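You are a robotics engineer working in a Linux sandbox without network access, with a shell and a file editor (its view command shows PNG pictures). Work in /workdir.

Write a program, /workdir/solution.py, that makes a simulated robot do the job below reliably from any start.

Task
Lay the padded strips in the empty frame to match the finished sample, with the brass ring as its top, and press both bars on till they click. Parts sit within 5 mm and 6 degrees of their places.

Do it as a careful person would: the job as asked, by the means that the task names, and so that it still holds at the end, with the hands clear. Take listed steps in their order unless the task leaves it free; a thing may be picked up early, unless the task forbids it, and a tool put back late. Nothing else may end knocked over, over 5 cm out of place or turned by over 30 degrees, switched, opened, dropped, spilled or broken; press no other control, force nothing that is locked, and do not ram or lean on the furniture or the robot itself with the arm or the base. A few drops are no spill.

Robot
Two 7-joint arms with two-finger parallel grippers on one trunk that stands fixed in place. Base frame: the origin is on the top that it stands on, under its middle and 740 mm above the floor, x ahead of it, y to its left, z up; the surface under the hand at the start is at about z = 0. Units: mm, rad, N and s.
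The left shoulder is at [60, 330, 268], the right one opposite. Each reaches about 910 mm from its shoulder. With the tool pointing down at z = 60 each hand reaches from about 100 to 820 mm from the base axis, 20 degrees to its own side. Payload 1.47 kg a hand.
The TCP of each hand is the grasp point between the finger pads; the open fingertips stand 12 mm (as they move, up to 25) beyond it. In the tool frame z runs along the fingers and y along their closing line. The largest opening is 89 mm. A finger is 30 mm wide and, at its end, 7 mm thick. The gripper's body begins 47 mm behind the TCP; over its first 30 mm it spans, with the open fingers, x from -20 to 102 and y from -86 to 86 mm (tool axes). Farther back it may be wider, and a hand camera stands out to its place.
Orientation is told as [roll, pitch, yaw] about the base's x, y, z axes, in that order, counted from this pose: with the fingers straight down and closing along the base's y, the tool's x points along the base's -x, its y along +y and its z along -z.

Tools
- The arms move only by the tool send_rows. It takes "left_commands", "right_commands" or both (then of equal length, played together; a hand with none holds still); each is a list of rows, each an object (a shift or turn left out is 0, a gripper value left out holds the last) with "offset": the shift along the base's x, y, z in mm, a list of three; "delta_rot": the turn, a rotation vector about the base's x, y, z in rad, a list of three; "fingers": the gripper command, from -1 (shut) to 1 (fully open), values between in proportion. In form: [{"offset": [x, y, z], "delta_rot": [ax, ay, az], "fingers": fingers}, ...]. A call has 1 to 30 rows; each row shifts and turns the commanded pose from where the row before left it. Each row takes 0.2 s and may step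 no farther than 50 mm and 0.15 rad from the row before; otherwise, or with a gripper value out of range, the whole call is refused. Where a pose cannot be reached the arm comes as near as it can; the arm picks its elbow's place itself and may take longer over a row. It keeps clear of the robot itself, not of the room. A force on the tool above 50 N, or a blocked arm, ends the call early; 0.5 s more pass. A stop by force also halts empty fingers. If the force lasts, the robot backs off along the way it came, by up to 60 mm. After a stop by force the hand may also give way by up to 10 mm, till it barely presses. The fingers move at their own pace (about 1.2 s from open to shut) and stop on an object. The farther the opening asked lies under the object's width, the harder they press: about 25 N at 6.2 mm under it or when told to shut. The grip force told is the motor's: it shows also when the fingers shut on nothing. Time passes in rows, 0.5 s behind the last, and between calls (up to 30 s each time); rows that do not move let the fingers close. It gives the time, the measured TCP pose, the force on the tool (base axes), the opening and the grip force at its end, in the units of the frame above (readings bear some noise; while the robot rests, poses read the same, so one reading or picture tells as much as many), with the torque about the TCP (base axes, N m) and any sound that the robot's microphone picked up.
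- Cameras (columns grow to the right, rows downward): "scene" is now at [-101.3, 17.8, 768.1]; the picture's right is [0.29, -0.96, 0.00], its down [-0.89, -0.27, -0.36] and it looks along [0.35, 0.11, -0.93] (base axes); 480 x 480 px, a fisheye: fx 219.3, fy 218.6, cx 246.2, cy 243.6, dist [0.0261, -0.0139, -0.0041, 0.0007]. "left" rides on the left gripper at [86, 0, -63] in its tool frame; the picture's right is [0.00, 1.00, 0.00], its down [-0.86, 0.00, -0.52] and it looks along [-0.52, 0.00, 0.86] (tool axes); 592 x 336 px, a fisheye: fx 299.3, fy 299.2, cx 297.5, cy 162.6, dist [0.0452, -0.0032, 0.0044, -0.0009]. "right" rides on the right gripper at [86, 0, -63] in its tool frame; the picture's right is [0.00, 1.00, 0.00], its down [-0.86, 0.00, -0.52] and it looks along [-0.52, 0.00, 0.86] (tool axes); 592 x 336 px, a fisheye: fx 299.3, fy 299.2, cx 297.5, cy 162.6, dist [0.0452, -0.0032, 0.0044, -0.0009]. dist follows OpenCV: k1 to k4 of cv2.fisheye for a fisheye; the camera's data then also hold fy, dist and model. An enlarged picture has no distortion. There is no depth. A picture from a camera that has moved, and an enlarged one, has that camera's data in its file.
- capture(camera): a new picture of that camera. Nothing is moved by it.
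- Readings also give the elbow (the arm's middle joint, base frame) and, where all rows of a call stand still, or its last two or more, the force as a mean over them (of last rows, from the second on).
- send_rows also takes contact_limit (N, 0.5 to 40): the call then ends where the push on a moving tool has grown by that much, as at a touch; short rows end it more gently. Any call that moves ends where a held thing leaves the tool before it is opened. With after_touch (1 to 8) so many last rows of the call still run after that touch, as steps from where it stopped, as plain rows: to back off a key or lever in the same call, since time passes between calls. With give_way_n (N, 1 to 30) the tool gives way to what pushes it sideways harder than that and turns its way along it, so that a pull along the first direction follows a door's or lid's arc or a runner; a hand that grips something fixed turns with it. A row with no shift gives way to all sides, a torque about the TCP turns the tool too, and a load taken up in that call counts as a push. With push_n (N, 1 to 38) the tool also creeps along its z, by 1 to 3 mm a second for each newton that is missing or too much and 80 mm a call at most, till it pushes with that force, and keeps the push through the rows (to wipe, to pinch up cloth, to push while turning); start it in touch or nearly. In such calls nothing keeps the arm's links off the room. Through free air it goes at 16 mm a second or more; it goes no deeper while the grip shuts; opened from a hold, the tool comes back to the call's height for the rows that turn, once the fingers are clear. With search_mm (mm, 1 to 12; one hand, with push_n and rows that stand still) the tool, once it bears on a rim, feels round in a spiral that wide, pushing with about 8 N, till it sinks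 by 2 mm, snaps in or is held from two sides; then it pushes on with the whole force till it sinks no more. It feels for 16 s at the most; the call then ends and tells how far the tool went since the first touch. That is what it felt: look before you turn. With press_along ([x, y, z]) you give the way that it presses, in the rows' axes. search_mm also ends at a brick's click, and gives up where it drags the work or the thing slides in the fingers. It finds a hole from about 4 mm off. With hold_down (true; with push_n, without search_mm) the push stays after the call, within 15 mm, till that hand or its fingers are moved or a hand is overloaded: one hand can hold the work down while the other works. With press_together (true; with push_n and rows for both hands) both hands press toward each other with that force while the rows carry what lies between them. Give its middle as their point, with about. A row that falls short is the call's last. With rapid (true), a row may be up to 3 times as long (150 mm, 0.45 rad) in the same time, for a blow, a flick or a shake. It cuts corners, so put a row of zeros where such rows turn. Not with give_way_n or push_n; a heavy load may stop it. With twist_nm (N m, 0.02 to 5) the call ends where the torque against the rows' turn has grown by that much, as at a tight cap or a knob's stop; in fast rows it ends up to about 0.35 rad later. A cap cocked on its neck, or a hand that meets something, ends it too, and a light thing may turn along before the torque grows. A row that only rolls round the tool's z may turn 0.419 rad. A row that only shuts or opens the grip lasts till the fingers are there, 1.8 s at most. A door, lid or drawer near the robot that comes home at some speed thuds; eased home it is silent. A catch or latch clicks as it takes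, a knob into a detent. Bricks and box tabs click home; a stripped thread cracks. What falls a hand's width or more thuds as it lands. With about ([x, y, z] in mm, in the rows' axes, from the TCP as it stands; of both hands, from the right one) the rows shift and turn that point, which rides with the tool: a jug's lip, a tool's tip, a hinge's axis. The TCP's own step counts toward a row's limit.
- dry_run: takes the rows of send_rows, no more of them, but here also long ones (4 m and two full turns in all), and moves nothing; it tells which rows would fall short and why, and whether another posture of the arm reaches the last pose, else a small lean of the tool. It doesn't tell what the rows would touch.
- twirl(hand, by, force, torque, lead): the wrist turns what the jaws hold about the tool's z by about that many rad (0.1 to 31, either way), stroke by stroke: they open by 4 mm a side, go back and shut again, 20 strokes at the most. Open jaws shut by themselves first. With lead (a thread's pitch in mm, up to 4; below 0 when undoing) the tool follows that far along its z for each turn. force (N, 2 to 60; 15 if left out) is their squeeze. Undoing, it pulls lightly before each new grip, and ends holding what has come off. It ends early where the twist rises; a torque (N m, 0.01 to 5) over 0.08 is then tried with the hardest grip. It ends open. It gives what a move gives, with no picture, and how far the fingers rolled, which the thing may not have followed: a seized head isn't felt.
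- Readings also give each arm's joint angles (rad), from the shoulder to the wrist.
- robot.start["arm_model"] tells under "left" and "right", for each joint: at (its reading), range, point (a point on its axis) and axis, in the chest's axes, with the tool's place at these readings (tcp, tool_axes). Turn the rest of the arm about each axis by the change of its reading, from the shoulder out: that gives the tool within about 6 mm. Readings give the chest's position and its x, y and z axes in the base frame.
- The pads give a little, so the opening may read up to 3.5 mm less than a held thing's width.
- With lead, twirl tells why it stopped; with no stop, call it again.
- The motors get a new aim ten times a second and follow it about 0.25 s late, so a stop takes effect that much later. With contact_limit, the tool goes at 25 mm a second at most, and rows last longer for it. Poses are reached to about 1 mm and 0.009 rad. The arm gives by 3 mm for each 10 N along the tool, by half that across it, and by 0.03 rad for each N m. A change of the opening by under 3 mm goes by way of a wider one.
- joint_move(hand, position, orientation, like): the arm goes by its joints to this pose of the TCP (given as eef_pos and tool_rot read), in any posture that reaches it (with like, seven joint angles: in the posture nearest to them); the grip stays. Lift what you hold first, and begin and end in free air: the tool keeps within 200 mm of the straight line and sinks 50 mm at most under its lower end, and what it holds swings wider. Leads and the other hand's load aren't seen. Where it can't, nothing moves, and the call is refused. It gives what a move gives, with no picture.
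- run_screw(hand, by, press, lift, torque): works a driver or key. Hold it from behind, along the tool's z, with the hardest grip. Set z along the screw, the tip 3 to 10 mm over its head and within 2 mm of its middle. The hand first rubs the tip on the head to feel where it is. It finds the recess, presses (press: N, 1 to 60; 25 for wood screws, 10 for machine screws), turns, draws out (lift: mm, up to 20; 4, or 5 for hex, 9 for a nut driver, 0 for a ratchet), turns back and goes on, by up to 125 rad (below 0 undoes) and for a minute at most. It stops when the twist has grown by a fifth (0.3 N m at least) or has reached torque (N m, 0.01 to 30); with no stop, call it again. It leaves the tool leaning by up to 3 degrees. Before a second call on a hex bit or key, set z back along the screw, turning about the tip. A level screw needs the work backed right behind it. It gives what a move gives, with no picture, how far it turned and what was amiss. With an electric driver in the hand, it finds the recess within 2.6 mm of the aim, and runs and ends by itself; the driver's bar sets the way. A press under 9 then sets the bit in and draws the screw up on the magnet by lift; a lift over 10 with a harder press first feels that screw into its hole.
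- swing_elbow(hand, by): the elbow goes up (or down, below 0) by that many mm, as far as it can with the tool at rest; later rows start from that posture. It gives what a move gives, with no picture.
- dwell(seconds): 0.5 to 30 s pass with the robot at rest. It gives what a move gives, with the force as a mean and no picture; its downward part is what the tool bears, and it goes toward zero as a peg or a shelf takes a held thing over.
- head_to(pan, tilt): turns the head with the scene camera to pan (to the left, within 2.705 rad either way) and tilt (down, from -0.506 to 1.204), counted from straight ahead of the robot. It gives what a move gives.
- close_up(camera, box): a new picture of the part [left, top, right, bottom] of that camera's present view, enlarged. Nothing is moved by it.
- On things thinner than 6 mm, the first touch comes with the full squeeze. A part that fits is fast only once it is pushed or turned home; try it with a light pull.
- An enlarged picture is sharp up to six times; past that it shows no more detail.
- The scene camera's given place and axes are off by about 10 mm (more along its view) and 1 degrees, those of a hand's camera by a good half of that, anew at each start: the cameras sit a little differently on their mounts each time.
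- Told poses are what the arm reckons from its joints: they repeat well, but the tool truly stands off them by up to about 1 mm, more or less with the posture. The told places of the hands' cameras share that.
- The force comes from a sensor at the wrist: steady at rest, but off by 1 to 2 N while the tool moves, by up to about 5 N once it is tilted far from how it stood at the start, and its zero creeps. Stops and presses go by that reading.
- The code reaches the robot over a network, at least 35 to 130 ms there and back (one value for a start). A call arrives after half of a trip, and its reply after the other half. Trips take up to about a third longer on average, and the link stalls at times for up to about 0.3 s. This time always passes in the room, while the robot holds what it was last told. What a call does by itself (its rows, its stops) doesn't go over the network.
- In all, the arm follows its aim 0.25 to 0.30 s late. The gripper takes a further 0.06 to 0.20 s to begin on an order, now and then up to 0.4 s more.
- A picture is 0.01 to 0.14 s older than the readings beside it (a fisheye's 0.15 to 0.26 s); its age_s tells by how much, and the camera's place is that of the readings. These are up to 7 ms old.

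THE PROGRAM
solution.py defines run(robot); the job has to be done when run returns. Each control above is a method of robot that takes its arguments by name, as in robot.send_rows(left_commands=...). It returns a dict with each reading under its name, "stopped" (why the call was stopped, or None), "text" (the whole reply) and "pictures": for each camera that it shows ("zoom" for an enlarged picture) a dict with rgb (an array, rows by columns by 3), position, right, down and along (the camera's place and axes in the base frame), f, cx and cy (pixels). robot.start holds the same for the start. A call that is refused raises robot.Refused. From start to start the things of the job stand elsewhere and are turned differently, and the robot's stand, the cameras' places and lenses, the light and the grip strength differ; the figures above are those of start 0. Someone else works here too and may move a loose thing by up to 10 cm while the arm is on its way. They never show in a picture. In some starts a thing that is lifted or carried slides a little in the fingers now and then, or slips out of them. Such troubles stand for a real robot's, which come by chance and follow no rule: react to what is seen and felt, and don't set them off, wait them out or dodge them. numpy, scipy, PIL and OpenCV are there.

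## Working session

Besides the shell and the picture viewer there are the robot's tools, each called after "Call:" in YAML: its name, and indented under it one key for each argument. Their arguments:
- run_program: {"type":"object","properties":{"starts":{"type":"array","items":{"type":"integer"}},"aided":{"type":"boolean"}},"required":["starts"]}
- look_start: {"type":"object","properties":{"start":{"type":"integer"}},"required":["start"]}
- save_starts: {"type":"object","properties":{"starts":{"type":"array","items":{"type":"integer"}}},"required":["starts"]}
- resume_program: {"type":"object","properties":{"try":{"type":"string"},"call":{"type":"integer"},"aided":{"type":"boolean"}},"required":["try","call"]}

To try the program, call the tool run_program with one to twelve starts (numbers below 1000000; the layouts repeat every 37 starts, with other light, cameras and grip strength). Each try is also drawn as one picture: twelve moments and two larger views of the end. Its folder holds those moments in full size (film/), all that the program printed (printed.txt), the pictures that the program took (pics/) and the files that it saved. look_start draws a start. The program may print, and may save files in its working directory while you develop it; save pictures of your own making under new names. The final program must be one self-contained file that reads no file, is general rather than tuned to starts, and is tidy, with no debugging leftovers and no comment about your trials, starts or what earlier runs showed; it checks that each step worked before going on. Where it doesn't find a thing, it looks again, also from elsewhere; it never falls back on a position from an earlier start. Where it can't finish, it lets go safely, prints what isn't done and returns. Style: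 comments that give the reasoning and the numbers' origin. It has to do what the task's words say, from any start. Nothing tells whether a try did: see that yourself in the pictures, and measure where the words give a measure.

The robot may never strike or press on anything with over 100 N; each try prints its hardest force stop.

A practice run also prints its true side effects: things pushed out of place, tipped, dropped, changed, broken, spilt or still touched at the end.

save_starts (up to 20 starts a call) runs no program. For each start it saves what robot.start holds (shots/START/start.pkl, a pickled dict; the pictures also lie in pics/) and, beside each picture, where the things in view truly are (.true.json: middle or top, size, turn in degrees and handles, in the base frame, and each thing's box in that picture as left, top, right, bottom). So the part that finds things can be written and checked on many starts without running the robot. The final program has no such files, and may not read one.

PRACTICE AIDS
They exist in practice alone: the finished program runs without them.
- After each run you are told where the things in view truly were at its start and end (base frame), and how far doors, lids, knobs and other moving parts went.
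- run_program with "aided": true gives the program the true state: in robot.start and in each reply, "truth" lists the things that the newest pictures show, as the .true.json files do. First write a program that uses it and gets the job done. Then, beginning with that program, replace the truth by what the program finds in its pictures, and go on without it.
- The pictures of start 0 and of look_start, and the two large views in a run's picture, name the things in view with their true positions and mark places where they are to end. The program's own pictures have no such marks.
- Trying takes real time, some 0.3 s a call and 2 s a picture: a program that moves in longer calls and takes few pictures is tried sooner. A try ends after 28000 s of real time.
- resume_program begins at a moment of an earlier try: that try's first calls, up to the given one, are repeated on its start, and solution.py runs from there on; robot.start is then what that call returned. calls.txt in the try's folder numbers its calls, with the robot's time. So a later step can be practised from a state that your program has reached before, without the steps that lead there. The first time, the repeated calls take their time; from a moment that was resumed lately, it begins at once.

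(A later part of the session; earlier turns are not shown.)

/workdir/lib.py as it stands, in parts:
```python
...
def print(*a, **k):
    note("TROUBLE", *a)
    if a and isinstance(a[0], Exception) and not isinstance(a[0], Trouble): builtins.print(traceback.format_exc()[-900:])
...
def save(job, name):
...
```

```bash
cd /workdir && cat src/z_debug.py r1.py r2.py res.sh lg.sh c.sh build.sh final.sh; ls runs | tail -20
```

```text
import time, pickle, os
T0 = time.time()
JOB = None
def fmt(v):
    if isinstance(v, Pose):
        R = v.R @ DOWN if v.R[2, 2] < -0.3 else v.R
        return "<%s|%s>" % (" ".join("%.1f" % x for x in v.p), " ".join("%.3f" % x for x in Rotation.from_matrix(R).as_euler("xyz")))
    if isinstance(v, np.ndarray): return "[%s]" % " ".join("%.4g" % round(x, 3 if np.abs(v).max() < 0.2 else 1) for x in v.ravel())
    if isinstance(v, (float, np.floating)): return "%.2f" % v
    return str(v)
import builtins, traceback
def print(*a, **k):
    note("TROUBLE", *a)
    if a and isinstance(a[0], Exception) and not isinstance(a[0], Trouble): builtins.print(traceback.format_exc()[-900:])
def note(*a, **k):
    builtins.print("%4.0f" % (JOB.readings["time"] if JOB else 0), "#%d" % CALLS[0], *map(fmt, a), *("%s=%s" % (n, fmt(v)) for n, v in k.items()), flush=True)
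CALLS = [0]
class Spy:
    def __init__(s, robot): s._r = robot; s.start = robot.start; s.Refused = robot.Refused
    def __getattr__(s, name):
        f = getattr(s._r, name)
        def g(**k):
            CALLS[0] += 1
            r = f(**k)
            if name in ('capture', 'close_up'):
                TRUTH['n'] = TRUTH.get('n', 2) + 1
                if 'truth' in r: TRUTH['t'] = r['truth']
            extra = [l for l in r['text'].split('\n') if not (l.startswith(('left_', 'right_', 'chest', 'head', 'time')) or 'joints allow' in l or l.startswith('stops so far'))]
            extra = [e for e in extra if 'changed by as much' not in e]
            if name in ('send_rows', 'joint_move') and extra: note('   ', name, [e[:18] if 'changed by as much' in e else e[:150] for e in extra])
            return r
        return g
def save(job, name):
    r = job.robot; job.robot = None
    for a in job.arms: a.robot = None
    ch = job.chart; v = ch.views; ch.views = []; like = ch.like; ch.like = {'wood': like['wood']}
    pts = ch.points; ch.points = pts.astype(np.float32)
    def plain(o):
        if isinstance(o, Pose): return ('Pose', o.p, o.R)
        if isinstance(o, (list, tuple)): return type(o)(plain(x) for x in o)
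        return o
    st = dict(frame=plain(job.frame), sample=plain(job.sample), lay=job.lay, furniture=plain(job.furniture), scene_mount=job.scene_mount,
              parts=[(p.colour, p.size, plain(p.slot), plain(p.pose), p.done) for p in job.parts],
              arms=[(a.mount, a.tip_error, plain(a.aim)) for a in job.arms], call=CALLS[0],
              start={k: v for k, v in r.start.items() if k != 'pictures'}, wood=(like['wood'] * 255).astype(np.uint8), seen=ch.seen)
    pickle.dump(st, open(name + '.pkl', 'wb'))
    ch.views = v; ch.like = like; ch.points = pts
    job.robot = r
    for a in job.arms: a.robot = r
def load(robot, path):
    st = pickle.load(open(path, 'rb'))
    def rich(o):
        if isinstance(o, tuple) and len(o) == 3 and isinstance(o[0], str): return Pose(o[1], o[2])
        if isinstance(o, (list, tuple)): return type(o)(rich(x) for x in o)
        return o
    now = robot.start; robot.start = {**st['start'], **{k: v for k, v in now.items() if k != 'arm_model'}}
    job = Job(robot); job.frame = rich(st['frame']); job.sample = rich(st['sample']); job.lay = st['lay']; job.furniture[:] = rich(st['furniture']); job.scene_mount = st['scene_mount']
    for c, size, slot, pose, done in st['parts']:
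        p = Part(c, BAR if c == 'brown' else size, rich(slot)); p.pose = rich(pose); p.done = done; job.parts.append(p)
        if p.is_bar: p.slot = Pose((0, np.sign(p.slot.p[1]) * PEG_ACROSS, RAIL + BAR[2] / 2))
    for a, (m, t, aim) in zip(job.arms, st['arms']): a.mount, a.tip_error, a.aim = m, t, rich(aim)
    ch = Chart.__new__(Chart); xs, ys = np.arange(-40, 820, 2.5), np.arange(-1020, 1020, 2.5)
    ch.points = np.stack([*np.meshgrid(xs, ys, indexing='ij'), np.full((len(xs), len(ys)), 16.)], -1); ch.like = {'wood': st['wood'] / np.float32(255)}; ch.seen = st['seen']; ch.views = []
    job.ready = True; job.chart = ch; CALLS[0] = st['call']
    return job
TRUTH = {}
def true_of(part, pose):
    T = [t for t in TRUTH.get('t', []) if abs(t['size'][0] - part.size[0]) < 3 or part.is_bar]
    if not T: return None
    t = min(T, key=lambda t: np.linalg.norm(t['centre'] - pose.p))
    return "%s,%s,%s" % (t['centre'], t['yaw'], t['tilt'])
ND = [0]
def dump(kind, views, part, guess, **k):
    ND[0] += 1
    pickle.dump(dict(kind=kind, views=[(v.call, v.pose.p, v.pose.R, np.packbits(v.clear > 0)) for v in views], colour=part and part.colour, size=part and part.size, guess=(guess.p, guess.R),
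                     truth=TRUTH.get('t'), **{n: (v.p, v.R) if isinstance(v, Pose) else v for n, v in k.items()}), open('d%03d_%s.pkl' % (CALLS[0], kind), 'wb'))
_vi = View.__init__
def _init(s, picture, *a):
    _vi(s, picture, *a); s.call = TRUTH.get('n')
View.__init__ = _init

def peek(arm, part):
    if 'truth' in arm.robot.start:
        arm.robot.capture(camera=arm.hand)
        note('peek', arm.pose, arm.opening, arm.force, true_of(part, arm.pose))


def run(robot):
    global JOB
    job = JOB = Job(Spy(robot))
    job.work()
    job.leave()
    note("END", *job.left_over(), real=time.time() - T0)
    builtins.print('\n' * 3000)


def run(robot):
    global JOB
    job = JOB = load(Spy(robot), '/workdir/runs/RUN/PKL.pkl')
    job.work()
    job.leave()
    note("END", *job.left_over(), real=time.time() - T0)
    builtins.print('\n' * 3000)
#!/bin/sh
# res.sh run pNN [stop-after-count]  -> builds a resume program and prints the call number
sed "s/RUN/$1/; s/PKL/$2/" r2.py > /tmp/r.py
[ -n "$3" ] && sed -i "s/^    job.work()/    job.parts[$3:] = []\n    job.work()/" /tmp/r.py
./build.sh /tmp/r.py
python3 -c "import pickle; print('call', pickle.load(open('runs/$1/$2.pkl','rb'))['call'])"
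#!/bin/sh
for r in "$@"; do echo "== $r"
grep -v "^$" runs/$r/printed.txt | grep -v " look \|    way \|locate\|peek\| fit \| grip \|in hand\| frame <\| lay <\| end <\|saved\|level <\|inspect <\|press 3.00 high=-\?[01]\.\|stopped in row\|calibrated\| down <\|heard: snap\|on pegs .0 0 0. high=[1-4]\|press 10.00 high=-\?[01]\." | sed 's/ piece of / /; s/ force=.*//; s/the //g' | cut -c1-${W:-150} | awk '{k=$0; sub(/^ *[0-9]+ #[0-9]+ /,"",k); if (k!=p) print; p=k}' | head -${N:-40}; done
#!/bin/sh
grep -v "^$" runs/$1/printed.txt | grep -v "peek" | awk -v a=$2 -v b=$3 '{n=substr($2,2)+0; if (n>=a && n<=b) print}' | sed 's/ piece of / /; s/the //g' | cut -c1-${4:-190}
#!/bin/sh
cat src/[a-y]_*.py src/z_debug.py > lib.py
cat lib.py "$1" > solution.py
#!/bin/sh
cat src/[a-y]_*.py | grep -v '^\s*\(note\|dump\|peek\|save\)(' > ${1:-solution.py}
python3 -m py_compile ${1:-solution.py}
025_start26
026_start18
027_start27
028_start38
028_start40
028_start41
028_start45
028_start47
028_start48
028_start50
028_start51
028_start53
028_start54
028_start57
028_start60
029_start45
030_start45
030_start48
030_start53
030_start60
```

```bash
cd /workdir && for r in runs/030*; do echo $r; tail -3 $r/calls.txt | cut -c1-200; awk '{print $3}' $r/calls.txt | sort | uniq -c | sort -rn | head; done 2>/dev/null | head -80
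```

```text
runs/030_start45
911 1305.8 s send_rows
912 1307.5 s joint_move
913 1309.5 s joint_move
    913 s
runs/030_start48
1055 1449.6 s send_rows
1056 1451.6 s joint_move
1057 1453.5 s joint_move
   1057 s
runs/030_start53
735 1053.0 s send_rows
736 1054.8 s joint_move
737 1057.2 s joint_move
    737 s
runs/030_start60
605 887.8 s send_rows
606 890.0 s joint_move
607 892.8 s joint_move
    607 s
```

```bash
cd /workdir && cat src/c_see.py
```

```text
# ---------------------------------------------------------------------------- seeing

# Colours as log(R/G), log(B/G) and log G, less those of the table's wood in the same picture:
# that takes out each camera's cast and exposure. Measured on the parts' upper faces.
CLOTHS = {"red": (0.78, 0.30, -0.77), "orange": (0.61, -0.03, -0.41), "pink": (0.21, 0.36, -0.12),
          "yellow": (-0.02, -0.56, 0.10), "green": (-0.60, -0.13, -0.19),
          "teal": (-0.78, 0.29, -0.24), "blue": (-0.40, 0.71, -0.41),
          "cream": (-0.12, 0.13, 0.23), "white": (-0.19, 0.29, 0.36)}
PALETTE = {**CLOTHS, "brown": (0.08, 0.07, -0.49), "wood": (0, 0, 0), "tray": (-0.22, 0.30, -0.45)}
BACKING, SHADED_BACKING = (-0.12, 0.20, 0.0), (-0.07, 0.11)
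# The two pale cloths are hardly told from the backing but by their checks, this many mm apart.
CHECKS = {"white": 5.05, "cream": 6.1}
GREY = np.array(CLOTHS["white"][:2])


def colour_cost(colour, known, shade=0.35):
    """How unlike a known colour each pixel is, as minus a log likelihood.

    Shade and glare wash a colour out toward grey and change its brightness, but keep its hue,
    so the hue is held to most strictly.
    """
    strength = np.linalg.norm(known[:2] - GREY)
    u = (known[:2] - GREY) / strength if strength > 0.1 else unit(-GREY)
    a, b = colour[..., 0] - known[0], colour[..., 1] - known[1]
    along, across = 0.04 + 0.2 * strength, 0.025 + 0.05 * strength
    return (((a * u[0] + b * u[1]) / along) ** 2 + ((a * u[1] - b * u[0]) / across) ** 2
            + ((colour[..., 2] - known[2]) / shade) ** 2) / 2 + np.log(along * across)


def classify(colour):
    """For each name in the palette, how likely each pixel is to show that colour."""
    cost = np.stack([colour_cost(colour, known) for known in PALETTE.values()]).astype(np.float32)
    odds = np.exp(cost.min(0) - cost)
    return dict(zip(PALETTE, odds / odds.sum(0)))


def sample(image, uv):
    uv = uv.astype(np.float32)
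    grid = uv if uv.ndim == 3 else uv[None]
    out = cv2.remap(image, grid[..., 0], grid[..., 1], cv2.INTER_LINEAR,
                    borderMode=cv2.BORDER_REPLICATE)
    return out if uv.ndim == 3 else out[0]


class View:
    """A picture with its camera; mount corrects where the camera is told to be."""

    def __init__(self, picture, mount=np.zeros(6)):
        self.rgb = picture["rgb"].astype(np.float32)
        axes = np.stack([picture[k] for k in ("right", "down", "along")], 1)
        self.told = Pose(picture["position"], Rotation.from_matrix(axes).as_matrix())
        self.pose = self.told.nudged(mount)
        self.f = np.array([picture["f"], picture.get("fy", picture["f"])])
        self.centre = np.array([picture["cx"], picture["cy"]])
        self.dist = picture.get("dist")
        self.clear = np.ones(self.rgb.shape[:2], np.float32)
        self.clear[[0, 1, -2, -1]] = self.clear[:, [0, 1, -2, -1]] = 0
        # The added 6 keeps the grain of dark pixels from swamping their ratios.
        log = np.log(cv2.GaussianBlur(self.rgb, (0, 0), 0.8) + 6)
        colour = np.stack([log[..., 0] - log[..., 1], log[..., 2] - log[..., 1], log[..., 1]], -1)
        self.colour = colour - self.wood(colour[::3, ::3].reshape(-1, 3))

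    @staticmethod
    def wood(pixels):
        """The wood is the commonest bright colour whose blue lacks 1.5 times what its red gains."""
        a, b, light = pixels.T
        near = (b < -0.15) & (b > -0.55) & (np.abs(a + 0.65 * b) < 0.08) & (light > 4.4)
        wood = np.array([0.2, -0.3, 4.9], np.float32)
        for _ in range(3):
            if near.sum() > 100:
                wood = np.median(pixels[near], 0)
            near = (np.hypot(a - wood[0], b - wood[1]) < 0.07) & (light > 4.4)
        return wood

    def project(self, points, pose=None):
        pose = pose or self.pose
        q = (points - pose.p) @ pose.R
        if self.dist is None:
            return self.centre + self.f * q[..., :2] / np.maximum(q[..., 2:], 1)
        r = np.hypot(q[..., 0], q[..., 1]) + 1e-9
        angle = np.arctan2(r, q[..., 2])
        bent = angle * np.polyval([*self.dist[::-1], 1], angle ** 2)
        return self.centre + self.f * q[..., :2] * (bent / r)[..., None]

    def shows(self, uv):
        return sample(self.clear, uv) > 0.9

    def pixels_per_mm(self, point):
        return self.f[0] / np.linalg.norm(point - self.pose.p)

    def covered(self, points):
        """The pixels that a convex body with these points covers."""
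        mask = np.zeros(self.clear.shape, np.uint8)
        points = points[unit(points - self.pose.p) @ self.pose.R[:, 2] > 0.15]
        if len(points) > 2:
            cv2.fillConvexPoly(mask, cv2.convexHull(self.project(points).round().astype(np.int32)), 1)
        return mask > 0

    def block(self, points):
        """Leaves out what a convex body with these points hides."""
        self.clear = np.where(self.covered(points), np.float32(0), self.clear)

    def block_box(self, pose, low, high):
        self.block(pose(box_points(low, high, 5)))

    def block_balls(self, centres, radii):
        for centre, radius in zip(centres, radii):
            # The balls right at the camera stand for its own mount, which it doesn't see.
            if np.linalg.norm(centre - self.pose.p) > radius + 60:
                self.block(centre + radius * BALL)

    def edges(self, like, uv, normal, reach):
        """Along each normal, the point within reach pixels where like falls from 1 to 0.

        Gives these points and how clear each fall is. The colours say which edge it is; the
        picture's own slope there says where it is, to a part of a pixel.
        """
        t = np.arange(-np.ceil(reach) - 5, np.ceil(reach) + 5.01, 0.5)
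        line = uv[:, None] + t[None, :, None] * normal[:, None]
        aside = (normal[:, ::-1] * (1, -1))[:, None]
        total = np.cumsum(np.mean([sample(like, line + k * aside) for k in (-1.5, 0, 1.5)], 0), 1)
        rgb = np.mean([sample(self.rgb, line + k * aside) for k in (-1.5, 0, 1.5)], 0)
        i = np.arange(10, len(t) - 10)
        fall = (total[:, i - 1] - total[:, i - 9] - total[:, i + 8] + total[:, i]) / 8
        best = (fall * (1 - 0.3 * (t[i] / reach) ** 2)).argmax(1)
        rows = np.arange(len(uv))
        around = rgb[rows[:, None], i[best][:, None] + np.arange(-5, 6)]
        slope = np.linalg.norm(around[:, 2:] - around[:, :-2], axis=-1)
        slope = np.maximum(slope - 0.5 * slope.max(1, keepdims=True), 0) + 1e-6
        found = t[i[best]] + 0.5 * slope @ np.arange(-4, 5) / slope.sum(1)
        return uv + found[:, None] * normal, fall[rows, best]


class Edges:
    """Points on a body's edges, matched with where one view shows those edges."""

    def __init__(self, view, like, pose, points, along, inward, reach):
        uv = view.project(pose(points))
        normal = unit(view.project(pose(points + 0.1 * along)) - uv)[:, ::-1] * (1, -1)
        inside = view.project(pose(points + 0.1 * inward)) - uv
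        normal *= -np.sign((inside * normal).sum(1))[:, None]
        shown = view.shows(uv - 3 * normal) & view.shows(uv + 3 * normal)
        self.view, self.tried = view, points[shown]
        found, clear = view.edges(like, uv, normal, reach)
        good = shown & (clear > 0.3)
        self.points, self.found, self.normal = points[good], found[good], normal[good]

    def misses(self, pose, camera=None, stretch=1.0):
        uv = self.view.project(pose(self.points * (stretch, 1, 1)), camera)
        return ((uv - self.found) * self.normal).sum(1)

    def support(self, pose, camera=None, stretch=1.0):
        """The share of the edges in view that were found about where the body has them."""
        allowed = max(1.5, 0.8 * self.view.pixels_per_mm(pose.p))
        close = np.exp(-(self.misses(pose, camera, stretch) / allowed) ** 2)
        return close.sum() / max(len(self.tried), 6)


def backing_stands_out(part, eye):
    return eye[2] < part.waist and not part.is_bar and part.colour not in CHECKS


def silhouette(part, eye):
    """The edges that bound a part's coloured faces as seen from eye, in its own axes.

    Gives points on them, their directions, directions into the colour, and the whole outline.
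    """
    vertices = np.vstack([part.body, part.foot]) if part.is_bar else part.body
    rays = vertices - eye
    w = unit(-eye)
    u = unit(np.cross(w, np.eye(3)[np.abs(w).argmin()]))
    flat = np.stack([rays @ u, rays @ np.cross(w, u)], 1) / np.maximum(rays @ w, 1)[:, None]
    order = cv2.convexHull(flat.astype(np.float32) * 1e3, returnPoints=False).ravel()
    hull, in_body = vertices[order], order < len(part.body)
    # A line from a bar's cap to its stem only spans the step between them.
    sides = [(a, b, -(a + b)) for a, b, real in
             zip(hull, np.roll(hull, 1, 0), in_body == np.roll(in_body, 1)) if real]
    if backing_stands_out(part, eye):
        # The grey backing is in view: the colour ends at its near edges, not at the pad's far ones.
        sides = [s for s in sides if max(s[0][2], s[1][2]) > part.waist + 3.1]
        x, y, z = part.foot[-1]
        for s in (1, -1):
            if s * eye[0] > x or not sides:
                sides.append((np.array([s * x, -y, z]), np.array([s * x, y, z]), s * X + Z))
            if s * eye[1] > y:
                sides.append((np.array([-x, s * y, z]), np.array([x, s * y, z]), s * Y + Z))
    rows = []
    for a, b, inward in sides:
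        # Ends are short but alone tell the place along the part, so they are sampled closer.
        length = np.linalg.norm(b - a)
        count = int(min(length / 2, 6 + length / 8) + 0.4)
        rows += [(a + (b - a) * (k + 0.5) / count, (b - a) / length, unit(inward))
                 for k in range(count)]
    outline = np.concatenate([np.linspace(a, b, 6) for a, b in zip(hull, np.roll(hull, -1, 0))])
    return (*np.reshape(rows or [(X, Y, Z)], (-1, 3, 3)).transpose(1, 0, 2), outline)


def own_share(colours, own, other):
    """For each of the colours, its share among the own pixels against that among the others."""
    shape = np.array([64, 64, 32])
    bins = np.clip((colours + (1.2, 1.2, 2.4)) / (0.04, 0.04, 0.13), 0, shape - 1)
    bins = np.ravel_multi_index(bins.astype(int).T, shape)

    def share(weights):
        count = np.bincount(bins, weights, shape.prod()).astype(np.float32).reshape(shape)
        return gaussian_filter(count / (count.sum() + 10), 0.75, truncate=3).ravel()[bins]

    own, other = share(own), share(other)
    return own / (own + other + 2e-5)


def own_colours(view, part, pose):
    """How much each pixel looks like the inside of the part's outline rather than its surround."""
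    eye = pose.inv()(view.pose.p)
    inside = np.zeros(view.clear.shape, np.uint8)
    cv2.fillPoly(inside, [view.project(pose(silhouette(part, eye)[3])).round().astype(np.int32)], 1)
    if backing_stands_out(part, eye):
        inside[view.covered(pose(box_points(part.foot[0], part.foot[-1], 5)))] = 0
    band = max(5.0, 9 * view.pixels_per_mm(pose.p))
    away = cv2.distanceTransform(1 - inside, cv2.DIST_L2, 3)
    near = away < 2 * band + 8
    own, other = cv2.erode(inside, np.ones((3, 3))), (away > 1.5) & (away < band)
    like = np.zeros(inside.shape, np.float32)
    like[near] = own_share(view.colour[near], (own * view.clear)[near], (other * view.clear)[near])
    return like


@dataclass
class Fit:
    pose: Pose
    length: float = 0.0
    score: float = 0.0      # the share of the part's outline or area that the views bear out
    ends: tuple = (0, 0)    # for each end, the share that is found; -1 where no view shows it


def fit_part(views, part, guess, spread, reaches, stretch=1e-4):
    """Fits the part's outline to the views, looking within each of reaches (mm) in turn.

    spread tells how far it may shift along and turn about its own axes from guess, and
    stretch by what share its length may differ.
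    """
    def match(view, pose, reach):
        points, along, inward, _ = silhouette(part, pose.inv()(view.pose.p))
        pixels = max(2.0, reach * view.pixels_per_mm(pose.p))
        return Edges(view, own_colours(view, part, pose), pose, points, along, inward, pixels)

    x = np.zeros(7)
    for reach in reaches:
        matches = [match(view, guess.nudged(x[:6]), reach) for view in views]
        if sum(len(m.points) for m in matches) < 10:
            return Fit(guess)
        x = solve(lambda y: np.concatenate([m.misses(guess.nudged(y[:6]), stretch=1 + y[6])
                                            for m in matches]), x, (*spread, stretch))
    pose = guess.nudged(x[:6])
    score = np.mean([m.support(pose, None, 1 + x[6]) for m in matches])
    # End faces lie in shade, so they are found less exactly; 4 mm still tells parts apart.
    matches, ends = [match(view, pose, 4) for view in views], []
    for side in (1, -1):
        counts = [[(side * points[:, 0] > part.half[0] - 3.2).sum() for points in (m.points, m.tried)]
                  for m in matches]
        ends.append(max([found / tried for found, tried in counts if tried >= 5], default=-1))
    return Fit(pose, part.size[0] * (1 + x[6]), score, ends)


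def levelled(views, part, fit, grounds):
    """The fit held to lying flat at one of these heights, where it nearly says so already.

    An outline tells little about how a part is rolled, and the pads don't quite square it.
    A bar's is the less sure, as its stem can't be told from the shadow under its cap.
    """
    pose = fit.pose
    up = np.abs(pose.R[2]).argmax()
    normal = pose.R[:, up] * np.sign(pose.R[2, up])
    roll, height = (0.32, 6) if part.is_bar else (0.22, 4.5)
    # With one end on a tray it would rise by the tray's height or more over its length.
    rise = 0 if up == 0 else abs(pose.R[2, 0]) * part.size[0]
    if normal[2] < np.cos(roll) or rise > 0.55 * TRAY:
        return fit
    R, upward = Rotation.align_vectors([Z], [normal])[0].as_matrix() @ pose.R, np.arange(3) == up
    spread = (*np.where(upward, 0.2, 3), *np.where(upward, 0.05, 0.002))
    best = (0.7 * fit.score, fit)
    for guess in (part.resting(*pose.p[:2], R, ground) for ground in grounds):
        if abs(guess.p[2] - pose.p[2]) < height:
            flat = fit_part(views, part, guess, spread, (2.5, 1.5))
            flat.pose.p[2] = guess.p[2]
            best = max(best, (flat.score, flat), key=lambda b: b[0])
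    return best[1]


class Patch:
    """What some views show of a part's colour near a level guess, taken as an area.

    Edges are exact, but a shadow or a tray's rim passes for one. An area is not so easily
    mistaken, so it finds the part and its length, and the edges only finish the fit.
    """

    def __init__(self, views, part, guess):
        self.views, self.part, self.guess = views, part, guess
        self.maps = [np.dstack([self.likeness(view), view.clear]) for view in views]
        self.random = np.random.default_rng(0)

    def likeness(self, view):
        """From 1 to -1, how much each pixel looks like what has the part's colour near the guess."""
        part, guess = self.part, self.guess
        inner, outer, near = (view.covered(guess(box_points(-part.half - by, part.half + by, 5)))
                              for by in ((4, 4, 0), (25, 20, 0), (45, 30, 0)))
        named = classify(view.colour[near])
        # A strip that fell may show its grey backing.
        pale = kind(part) == "white" or (part.fell and not part.is_bar)
        own = sum(named[name] for name in {part.colour, *CHECKS} if pale or name == part.colour)
        own, clear = own * inner[near], view.clear[near]
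        like = np.full(near.shape, -1, np.float32)
        like[near] = 2 * own_share(view.colour[near], own * clear, (outer[near] - own) * clear) - 1
        # What is hidden speaks against it a little, so that a fit ends where the view does.
        like[view.clear == 0] = -0.1
        return cv2.GaussianBlur(like, (0, 0), 0.5 * view.pixels_per_mm(guess.p))

    def weigh(self, p, R, length):
        """For many poses and lengths: the area that agrees, that in view, and the agreement in that."""
        p, R, stretch = (a.astype(np.float32) for a in (p, R, length[:, None] / self.part.size[0]))
        sums = 0
        for view, image in zip(self.views, self.maps):
            points, normals, _ = self.part.skin
            facing = (unit((view.pose.p - p[0]) @ R[0] - points) * normals).sum(1) > -0.25
            points, normals, areas = (a[facing] for a in self.part.skin)
            areas = areas * np.where(np.abs(normals[:, 0]) > 0.7, 1, stretch)
            points = points * np.where(X > 0, stretch, 1)[:, None] @ R.transpose(0, 2, 1) + p[:, None]
            normals, rays = normals @ R.transpose(0, 2, 1), view.pose.p.astype(np.float32) - points
            # Areas count as they show in the picture, or coming nearer would cost nothing.
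            areas = (areas * np.maximum((unit(rays) * normals).sum(-1), 0)
                     * ((view.pose.p[2] - self.guess.p[2]) / rays[..., 2]) ** 2)
            like, clear = np.moveaxis(sample(image, view.project(points)), -1, 0)
            # The top must have the colour; a side may lie in deep shade or be the backing.
            must = np.clip((normals[..., 2] - 0.3) / 0.55, 0.1, 1)
            terms = [np.maximum(like, like * must), clear * must, clear * must * like]
            sums = sums + (areas * terms).sum(-1)
        return sums

    def climb(self, fit, spread, rounds):
        """Improves a fit by drawing ever closer round the best quarter of 48 random changes.

        spread is that of the shifts and turns in level axes, and of the length.
        """
        level, mean, scatter = fit.pose.level().R, np.zeros(7), 0.5 * np.eye(7)

        def changed(x):
            x = x * spread
            return (fit.pose.p + x[:, :3] @ level.T,
                    Rotation.from_rotvec(x[:, 3:6] @ level.T).as_matrix() @ fit.pose.R,
                    np.maximum(fit.length + x[:, 6], 10))

        weights = np.log(12.5 / np.arange(1, 13))
        weights /= weights.sum()
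        area = self.weigh(*changed(mean[None]))[1, 0] + 1
        for _ in range(rounds):
            z = self.random.standard_normal((24, 7))
            x = mean + np.vstack([0 * z[:1], z, -z]) @ np.linalg.cholesky(scatter).T
            value = self.weigh(*changed(x))[0] / area - 0.003 * (x ** 2).sum(1)
            steps = x[np.argsort(-value)[:12]] - mean
            mean = mean + weights @ steps
            scatter = 0.25 * scatter + 0.75 * (steps.T * weights) @ steps + 1e-9 * np.eye(7)
        p, R, length = changed(mean[None])
        agreeing, in_view, agreement = self.weigh(p, R, length)[:, 0]
        return agreeing, Fit(Pose(p[0], R[0]), length[0], agreement / (in_view + 1))

    def fit(self, length):
        """The part's best pose and length; its height and slope too, given two views."""
        part, lever = self.part, max(self.part.half[0], 25)
        shapes = [np.eye(3)]
        if part.size[0] < 40:
            # So short a piece shows its direction poorly, and may as well stand on an edge.
            shapes += [turn(Y, np.pi / 2)] * (part.fell or part.is_square)
            shapes = [turn(Z, k * np.pi / 4) @ R for R in shapes for k in range(4)]
        starts = [Fit(self.guess @ Pose(R=R), length) for R in shapes]
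        # The next strip is 20 mm longer, but a square has only the one length.
        slack = not part.is_square
        fit = max((self.climb(start, (8, 5, 0, 0, 0, 6 / lever, 12 * slack), 6) for start in starts),
                  key=lambda found: found[0])[1]
        depth = len(self.views) > 1
        fit = self.climb(fit, (5, 4, 7 * depth, 0, 6 / lever * depth, 3 / lever, 8 * slack), 12)[1]
        # An end counts as seen where a view shows what lies just beyond it.
        beyond = box_points((fit.length / 2 + 2, -4, 4), (fit.length / 2 + 8, 4, 4))
        seen = [any(view.shows(view.project(fit.pose(beyond * (side, 1, 1)))).all()
                    for view in self.views) for side in (1, -1)]
        fit.ends, hidden = np.where(seen, 1, -1), max(0, part.size[0] - fit.length) * (not all(seen))
        fit.pose = fit.pose @ Pose(X * hidden * (fit.ends[1] - fit.ends[0]) / 4)
        fit.length += hidden
        return fit


def face(view, part, pose, side):
    """The colours along the middle of the padded face (side 1) or of the backing (-1), in steps
    of a millimetre, and which of them the view shows."""
    along = np.arange(4 - part.half[0], part.half[0] - 4)
    grid = np.stack(np.broadcast_arrays(along[:, None], np.arange(-3, 4), side * part.half[2]), -1)
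    uv = view.project(pose(grid))
    return sample(view.colour, uv).mean(1), view.shows(uv).all(1)


def checks(part, colours, shown):
    """How far the brightness along a face swings at the pale cloth's period, and at others."""
    light = (colours[:, 2] - gaussian_filter(colours[:, 2], 3)) * shown
    periods = np.arange(3, 12, 0.04)
    waves = np.abs(np.exp(2j * np.pi * np.arange(len(light)) / periods[:, None]) @ light)
    waves *= 2 / max(shown.sum(), 1)
    return waves[np.abs(periods / CHECKS[part.colour] - 1) < 0.04].max(), np.median(waves)


def top_agrees(view, part, pose):
    """The share of an upright part's top that looks as it should."""
    colours, shown = face(view, part, pose, 1)
    # Brightness says little here, as the hand casts its shadow.
    own, backing, wood = (colour_cost(colours, known, shade=3.0)
                          for known in (PALETTE[part.colour], BACKING, PALETTE["wood"]))
    if part.colour not in CHECKS:
        return shown @ (1.0 * (own < np.minimum(backing, wood) + 1)) / max(shown.sum(), 1)
    # Checks stand 4 to 10 times over the other periods; mere grain stays under 3.
    peak, others = checks(part, colours, shown)
    return (shown @ (1.0 * (np.minimum(own, backing) < wood + 1)) / max(shown.sum(), 1)
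            * np.interp(peak / (others + 1e-9), (2.5, 4), (0.5, 1)))


def backing_odds(view, part, pose):
    """How much likelier it is that the face where this pose has the backing is that than cloth."""
    eye = pose.inv()(view.pose.p)
    colours, shown = face(view, part, pose, -1)
    if part.is_bar or -eye[2] - part.half[2] < 0.2 * np.hypot(*eye[1:]) or shown.mean() < 0.4:
        return 1.0
    on_top = pose.R[2, 2] < -0.75
    if part.colour in CHECKS:
        # The backing swings by under 0.6 %, cloth by 1 to 2 %; on a shaded side often by less.
        return (3.0 if on_top else 1.2) / (1 + (checks(part, colours, shown)[0] / 0.006) ** 2)
    # The share of the way from the backing's colour to the cloth's.
    plain = BACKING[:2] if on_top else SHADED_BACKING
    way = np.subtract(PALETTE[part.colour][:2], plain)
    tint = (np.median(colours[shown, :2], 0) - plain) @ way / (way @ way)
    return 10 ** np.interp(tint, (0.05, 0.35), (1, -1))


def fit_lying(views, part, patch, grounds):
    """From a patch's pose, the best fit of the edges among the four ways that it can be rolled."""
    # A patch is put about a millimetre too high, as the shaded foot of a side hardly counts.
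    top = patch.p[2] - 1.2 + part.half @ np.abs(patch.R[2])
    spread, found = (3, 2, 2.5, 0.15, 2.5 / max(part.half[0], 25), 0.04), []
    for R in (patch.R @ turn(X, k * np.pi / 2) for k in range(4)):
        # Most parts lie upright, and only one that fell can lie upside down.
        belief = 1.0 if R[2, 2] > 0.75 else 0.75 if part.fell else 0.5 * (R[2, 2] > -0.75)
        belief *= 0.03 if np.abs(R[2]).argmax() == part.not_up else 1
        if belief:
            guess = Pose((*patch.p[:2], top - part.half @ np.abs(R[2])), R)
            fit = fit_part(views, part, guess, spread, (3, 2, 1.5), 0.03)
            # Nothing lies under the table; a rounded edge gains it a millimetre.
            fit.pose.p[2] = max(fit.pose.p[2], part.half @ np.abs(fit.pose.R[2]) - 1)
            fit = levelled(views, part, fit, grounds)
            odds = np.prod([backing_odds(view, part, fit.pose) for view in views])
            found.append((belief * odds * fit.score ** 2, fit))
            note("   way", fit.pose, belief=belief, odds=odds, o=fit.score)
    return max(found, key=lambda f: f[0])[1]
```

```bash
cd /workdir && cat src/d_chart.py; ls runs/030_start60 | head -5; ls runs/030_start60/pics | head -12; ls shots/0/pics; head -c 700 shots/0/pics/000_scene.true.json
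```

```text
@dataclass
class Blob:
    """A patch of one colour on a chart, taken as a rectangle."""
    pose: Pose
    length: float
    cut: bool     # it runs into ground that wasn't seen, so it may be longer
    view: View


class Chart:
    """Views laid flat at the height of the parts' tops and classed by colour."""

    CELL, HEIGHT = 2.5, 16.0

    def __init__(self, views, low, high):
        xs, ys = (np.arange(a, b, self.CELL) for a, b in zip(low, high))
        self.points = np.stack([*np.meshgrid(xs, ys, indexing="ij"),
                                np.full((len(xs), len(ys)), self.HEIGHT)], -1)
        self.views, self.source = views, np.zeros(self.points.shape[:2], int)
        self.like, best = {}, np.full(self.source.shape, np.inf)
        # Each view has its own exposure, so they are classed first and joined afterward.
        for i, view in enumerate(views):
            uv = view.project(self.points)
            off_middle = np.linalg.norm(uv / view.clear.shape[::-1] - 0.5, axis=-1)
            take = view.shows(uv) & (off_middle < best)
            best[take], self.source[take] = off_middle[take], i
            for name, like in self.classed(sample(view.colour, uv), view.shows(uv)).items():
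                self.like[name] = np.where(take, like, self.like.get(name, np.float32(0)))
        self.seen = best < np.inf

    def classed(self, colour, seen):
        # Shadows are taken out by the brightness of the wood within about 50 mm.
        wood = (classify(colour)["wood"] > 0.9) * seen.astype(np.float32)
        colour[..., 2] -= (cv2.GaussianBlur(wood * colour[..., 2], (0, 0), 20)
                           / (cv2.GaussianBlur(wood, (0, 0), 20) + 0.02))
        like = classify(colour)
        # Pale cloth differs from felt, trays and walls only in being narrow: it is either
        # brighter than what lies on both sides of it, or it has wood on both sides.
        bare = cv2.morphologyEx(like["wood"], cv2.MORPH_OPEN, self.disc(8))
        brighter, on_wood = (cv2.morphologyEx(np.where(seen, image, 1).astype(np.float32),
                                              cv2.MORPH_TOPHAT, self.disc(20))
                             for image in (colour[..., 2], 1 - bare))
        pale = like["white"] + like.pop("cream")
        like["white"] = np.maximum(pale * (brighter > 0.1), (pale + like["tray"]) * (on_wood > 0.5))
        # Warm light on a wall can come nearer to wood than to any other colour, but not this near.
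        like["table"] = np.float32(np.hypot(colour[..., 0], colour[..., 1]) < 0.075)
        return like

    def disc(self, radius):
        return cv2.getStructuringElement(cv2.MORPH_ELLIPSE, (2 * int(radius / self.CELL) + 1,) * 2)

    def within(self, pose, half, margin=0.0):
        return box_distance(pose.inv()(self.points)[..., :2], -half[:2], half[:2]) < margin

    def at(self, image, points):
        """What an image of the chart's cells holds at these points."""
        return sample(image, (points - self.points[0, 0])[..., 1::-1] / self.CELL)

    def blobs(self, colour, allowed):
        """The patches of that colour in the allowed cells that are large enough for a part."""
        mask = ((self.like[colour] > 0.4) & allowed).astype(np.uint8)
        # Where two colours meet, their blend makes a thin line of a third; opening drops it.
        mask = cv2.morphologyEx(cv2.medianBlur(mask, 3), cv2.MORPH_OPEN, self.disc(5))
        count, label = cv2.connectedComponents(mask)
        rim = cv2.dilate((~self.seen).astype(np.uint8), self.disc(6)) > 0
        found = []
        for cells in (np.argwhere(label == i) for i in range(1, count)):
            while len(cells) * self.CELL ** 2 > 300:
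                xy = self.points[tuple(cells.T)][:, :2].astype(np.float32)
                own = np.ones(len(xy), bool)
                if min(cv2.minAreaRect(xy)[1]) > 65:
                    own = self.fullest_band(xy)
                (x, y), (a, b), angle = cv2.minAreaRect(xy[own])
                pose = Pose.flat(x, y, self.HEIGHT, np.radians(angle + 90 * (b > a)))
                view = self.views[np.bincount(self.source[tuple(cells[own].T)]).argmax()]
                # Seen at a slant, a part's end face adds to its length.
                sight = pose.inv()(view.pose.p)
                length = max(a, b) - 0.6 * HIGH * abs(sight[0] / sight[2])
                if own.sum() * self.CELL ** 2 > 300:
                    found.append(Blob(pose, length, rim[tuple(cells[own].T)].sum() > 5, view))
                cells = cells[~own]
        return found

    @staticmethod
    def fullest_band(xy):
        """Of parts that touch, the longest: the points in the fullest straight band of 40 mm."""
        bands = []
        for angle in np.arange(0, np.pi, 0.05):
            across = xy @ (np.cos(angle), np.sin(angle))
            middles = np.arange(across.min(), across.max(), 4)
            bands.append(max(np.abs(across - middles[:, None]) < 20, key=np.sum))
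        return max(bands, key=np.sum)

    def find_frame(self):
        """The brown square with the brass ring outside one side; its y points to the ring."""
        brown = self.like["brown"] - 0.3 * self.seen.astype(np.float32)
        grid = np.arange(-130, 130.1, self.CELL)
        grid = np.stack([*np.meshgrid(grid, grid, indexing="ij"), np.zeros((len(grid),) * 2)], -1)
        best = (0.35, None)
        for yaw in np.arange(0, np.pi / 2, 0.045):
            out = np.abs(np.abs(grid @ turn(Z, yaw)).max(-1) - (INNER + OUTER) / 2)
            kernel = (out < 7) / (out < 7).sum() - 0.5 * ((out > 12) & (out < 20)) / (out < 8).sum()
            match = cv2.filter2D(brown, -1, kernel, borderType=cv2.BORDER_CONSTANT)
            if match.max() > best[0]:
                best = (match.max(), Pose.flat(*self.points.reshape(-1, 3)[match.argmax(), :2], 0, yaw))
        if best[1] is None:
            return None
        turns = [best[1] @ Pose.flat(0, 0, 0, k * np.pi / 2) for k in range(4)]
        brass = [self.like["yellow"][self.within(t @ Pose(Y * RING), np.array([16, 16]))].sum()
                 for t in turns]
        return turns[np.argmax(brass)], max(brass) > 2 * sorted(brass)[-2] + 8

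    def find_walls(self):
        """Whatever borders the table behind and at its sides, as three boxes."""
        top = cv2.morphologyEx(cv2.medianBlur(self.like["table"], 5), cv2.MORPH_OPEN, self.disc(18)) > 0
        # Nearer the robot a wooden floor shows beside the table, so only its far half counts.
        xy = self.points[top & (self.points[..., 0] > 480)][:, :2]
        # Each edge is the median of the outermost points in bands of 20 mm across it.
        def edge(across, along):
            bands = (along // 20).astype(int)
            return np.array([(along[bands == b].mean(), across[bands == b].max())
                             for b in np.unique(bands)]).T
        along, far = edge(*xy.T)
        table = Pose.flat(0, 0, 0, -np.arctan(theilslopes(far, along)[0]))
        x, y = (xy @ table.R[:2, :2]).T
        far, left, right = (np.median(edge(*way)[1]) for way in ((x, y), (y, x), (-y, x)))
        return [(table, (far, -3e3, -1e3), (3e3, 3e3, 3e3)),
                (table, (-3e3, -3e3, -1e3), (3e3, -right, 3e3)),
                (table, (250, left, -1e3), (3e3, 3e3, 3e3))]


def frame_edges(view, frame, reach, covered=()):
    """Matches the rails' upper edges that stand out against what lies beyond them.

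    Their lower edges are left out, as shadows blur those; so are the sides that a bar covers.
    """
    # Brown is redder than the line on which wood, felt and trays lie, and darker than wood.
    redness = view.colour[..., 0] + 0.65 * view.colour[..., 1]
    odds = np.clip((redness - 0.06) / 0.018 - 3 * (view.colour[..., 2] + 0.25), -30, 30)
    like = ((redness < 0.33) / (1 + np.exp(-odds))).astype(np.float32)
    eye, rows = frame.inv()(view.pose.p), []
    for out in (X, -X, Y, -Y):
        along = np.cross(Z, out)
        for t in np.arange(-88, 89, 4):
            by_peg_or_ring = out[1] and (abs(abs(t) - PEG_ALONG) < 7 or abs(t) < 19)
            if by_peg_or_ring or out[1] in covered:
                continue
            if eye @ out < OUTER:
                rows.append((OUTER * out + t * along + RAIL * Z, along, -out))
            if eye @ out > INNER:
                rows.append((INNER * out + t * along + RAIL * Z, along, out))
    return Edges(view, like, frame, *np.array(rows).transpose(1, 0, 2),
                 max(2.0, reach * view.pixels_per_mm(frame.p)))


def slid(frame, by):
    return frame @ Pose.flat(by[0], by[1], 0, by[2])


def fit_frame(view, guess, covered=()):
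    """The frame's pose from one view, or None unless rails that run both ways bear it out."""
    x = np.zeros(3)
    for reach in (7, 3, 1.5):
        match = frame_edges(view, slid(guess, x), reach, covered)
        if len(match.points) < 25:
            return None
        x = solve(lambda y: match.misses(slid(guess, y)), x, (4, 4, 0.04))
    close = match.points[np.abs(match.misses(slid(guess, x))) < 1.2]
    on_sides = np.abs(close[:, 0]) > 90
    if min(on_sides.sum(), (~on_sides).sum()) < 12 or len(close) < 0.4 * len(match.tried):
        return None
    return slid(guess, x)


def fit_mount(views, guess):
    """A hand camera's true place and the frame's pose, from views of the frame from all round.

    An error in the mount turns with the hand while the frame stays, which tells the two apart.
    Gives None unless all views agree, as they won't if the frame was moved between them.
    """
    x = np.zeros(9)
    for reach in (12, 8, 5, 2.5, 1.5):
        for view in views:
            view.pose = view.told.nudged(x[:6])
        matches = [frame_edges(view, slid(guess, x[6:]), reach) for view in views]
        if min(len(m.points) for m in matches) < 15:
            return None
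        x = solve(lambda y: np.concatenate([m.misses(slid(guess, y[6:]), m.view.told.nudged(y[:6]))
                                            for m in matches]),
                  x, (8, 8, 8, 0.02, 0.02, 0.02, 20, 20, 0.1), rounds=4, noise=0.3)
    frame = slid(guess, x[6:])
    agree = min(m.support(frame, m.view.told.nudged(x[:6])) for m in matches) > 0.5
    return (x[:6], frame) if agree else None


# ---------------------------------------------------------------------------- the sample

def cabin():
    """The log cabin's 17 places as (round, x, y, length, runs along x), in laying order.

    Each round is an L of a short and a long strip; they go round the middle on alternate
    corners. The order works from the corner at (+x, -y) to the opposite one, so that each
    piece can be slid toward +x and -y against others or the rails.
    """
    inward, outward = [], []
    for k in range(4):
        side, off = SQUARE + 2 * WIDE * k, (SQUARE + WIDE) / 2 + WIDE * k
        inward = [(2 * k + 1, WIDE / 2, -off, side + WIDE, True),
                  (2 * k + 1, off, 0, side, False)] + inward
        outward += [(2 * k + 2, -off, -WIDE / 2, side + WIDE, False),
                    (2 * k + 2, 0, off, side + 2 * WIDE, True)]
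    return inward + [(0, 0, 0, SQUARE, True)] + outward


# The eight ways in which that pattern can lie in a square: turned and mirrored.
LAYS = [turn(Z, k * np.pi / 2).round() @ mirror
        for mirror in (np.eye(3), np.array([[0, -1, 0], [-1, 0, 0], [0, 0, 1]])) for k in range(4)]


def find_sample(view):
    """The pixel around which the most cloth colours lie close together."""
    like = classify(view.colour)
    size = int(130 * view.f[0] / 950)
    strong = [c for c in CLOTHS if c not in ("white", "cream")]
    spread = sum(np.sqrt(cv2.blur(((like[c] > 0.6) * view.clear).astype(np.float32), (size, size))
                         .clip(0, 0.1)) for c in strong)
    spread = cv2.GaussianBlur(spread, (0, 0), size / 4)
    return np.array(np.unravel_index(spread.argmax(), spread.shape)[::-1], float)


def read_sample(view):
    """From an enlarged picture: the sample's pose, how its pattern lies, each round's colour."""
    points, rounds = [], []
    for n, x, y, length, along_x in cabin():
        for t, s in itertools.product(np.arange(5, length - 4, 11) - length / 2, (-6, 0, 6)):
            points.append((x + t, y + s, 0) if along_x else (x + s, y + t, 0))
            rounds.append(n)
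    # The bars hide the outer half of the outermost strips.
    keep = np.abs(points).max(1) < 85
    points, rounds = np.array(points)[keep], np.array(rounds)[keep]
    members = np.eye(9)[rounds].T / np.bincount(rounds)[:, None]
    smooth = cv2.GaussianBlur(view.colour * np.float32([1, 1, 0.5]), (0, 0), 2)
    # It leans back on its easel and faces the robot, its middle about 135 mm up.
    ray = view.pose.R @ (*(find_sample(view) - view.centre) / view.f, 1)
    start = Pose(view.pose.p + ray * (135 - view.pose.p[2]) / ray[2],
                 turn(Y, 0.45) @ np.array([-Y, Z, -X]).T)
    steps = np.array([10, 10, 40, 0.1, 0.1, 0.03])

    def unevenness(x, lay):
        colours = sample(smooth, view.project(start.nudged(x * steps)(points @ lay.T)))
        return (members @ (colours - (members @ colours)[rounds]) ** 2).sum() + 1e-3 * x[2:] @ x[2:]

    # A pattern and its mirror image have the same colours, so four lays are tried here.
    tries = [(np.array([a, b, 0, 0, 0, 0]), k) for k in range(4)
             for a, b in itertools.product(np.arange(-3.5, 3.6, 0.7), repeat=2)]
    x, k = min(tries, key=lambda t: unevenness(t[0], LAYS[t[1]]))
    best = minimize(unevenness, x, (LAYS[k],), "Powell", options={"xtol": 0.02, "ftol": 1e-3})
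    pose = start.nudged(best.x * steps)
    colours = members @ sample(view.colour, view.project(pose(points @ LAYS[k].T)))
    # Leaning toward the light, the sample is brighter or darker than the table as a whole.
    colours[:, 2] += np.mean([c[2] for c in CLOTHS.values()]) - colours[:, 2].mean()
    cost = np.array([colour_cost(colours, known) for known in CLOTHS.values()]).T
    names = [list(CLOTHS)[i] for i in linear_sum_assignment(cost)[1]]

    def seam_darkness(lay):
        """Where each round's two strips would meet, how much darker it is than just beside."""
        dark = []
        for n, x, y, length, along_x in cabin():
            if 0 < n < 8 and not along_x:
                end = y + length / 2 * (1 if n % 2 == 0 else -1)
                grid = box_points((x - 5, end - 5, 0), (x + 5, end + 5, 0), 11)[::11]
                light = sample(view.colour, view.project(pose(grid @ lay.T)))[:, 2]
                light = light.reshape(11, 11).mean(0)
                dark.append(np.median(light) - light.min())
        return np.median(dark)

    lay = max((LAYS[k], LAYS[k + 4]), key=seam_darkness)
    return (pose, lay, names) if best.fun < 0.15 else None
calls.txt
d075_fit.pkl
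d090_fit.pkl
d093_fit.pkl
d118_fit.pkl
000_left.json
000_left.png
000_right.json
000_right.png
000_scene.json
000_scene.png
006_scene.json
006_scene.png
007_zoom.json
007_zoom.png
008_zoom.json
008_zoom.png
000_left.json
000_left.png
000_left.true.json
000_right.json
000_right.png
000_right.true.json
000_scene.json
000_scene.png
000_scene.true.json
{"time_s": 0.0, "things": [{"name": "patchwork frame", "centre": [355.0, 225.0, 11.0], "size": [225.0, 256.0, 22.0], "yaw": -91.0, "tilt": 0, "foot_top_z": [0.0, 22.0], "box": [192, 172, 264, 232]}, {"name": "long padded strip", "centre": [592.0, 559.0, 9.0], "size": [192.0, 20.0, 18.0], "yaw": -131.0, "tilt": 0, "foot_top_z": [0.0, 18.0], "box": [173, 131, 194, 157]}, {"name": "short padded strip", "centre": [260.0, 447.0, 17.0], "size": [32.0, 20.0, 18.0], "yaw": 169.0, "tilt": 0, "foot_top_z": [8.0, 26.0]}, {"name": "short padded strip", "centre": [293.0, 633.0, 17.0], "size": [112.0, 20.0, 18.0], "yaw": -11.0, "tilt": 0, "foot_top_z": [8.0, 26.0]}, {"name": "short padded strip", "centre"
```

View /workdir/runs/030_start60/pics/006_scene.png

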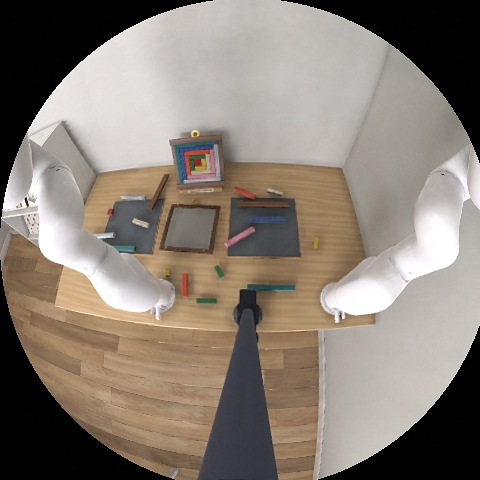

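```bash
cd /workdir && python3 - <<'E'
from PIL import Image
import glob
fs=sorted(glob.glob('runs/030_start60/pics/*zoom.png'))[1:4]
ims=[Image.open(f) for f in fs]
print([i.size for i in ims], fs)
W=Image.new('RGB',(1500,500))
for k,i in enumerate(ims): W.paste(i.resize((500,500)),(500*k,0))
W.save('v/a.png')
E
cat fake.py | head -50; cat ed.py
```

```text
[(480, 480), (480, 480), (480, 480)] ['runs/030_start60/pics/008_zoom.png', 'runs/030_start60/pics/009_zoom.png', 'runs/030_start60/pics/010_zoom.png']
from off import *
class Fake:
    class Refused(Exception): pass
    def __init__(s): s.start={}
def job_of(path):
    j=load(Fake(),path); lib.JOB=j; return j
def parked(j):
    for a in j.arms:
        j.readings[a.hand+'_joint angles']=PARKED.copy(); t=a.tool_at(PARKED)
        j.readings[a.hand+'_eef_pos']=t.p; j.readings[a.hand+'_tool_rot']=Rotation.from_matrix(t.R@DOWN).as_euler('xyz'); j.readings[a.hand+'_gripper_width']=34; a.aim=t

def sub(path,pairs):
    path='/workdir/src/'+path
    s=open(path).read()
    for a,b in pairs:
        assert s.count(a)==1,(path,a,s.count(a))
        s=s.replace(a,b)
    open(path,'w').write(s)
def between(path,a,b,new):
    path='/workdir/src/'+path
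    s=open(path).read(); i=s.index(a); j=s.index(b,i+1) if b else len(s)
    open(path,'w').write(s[:i]+new+s[j:])
```

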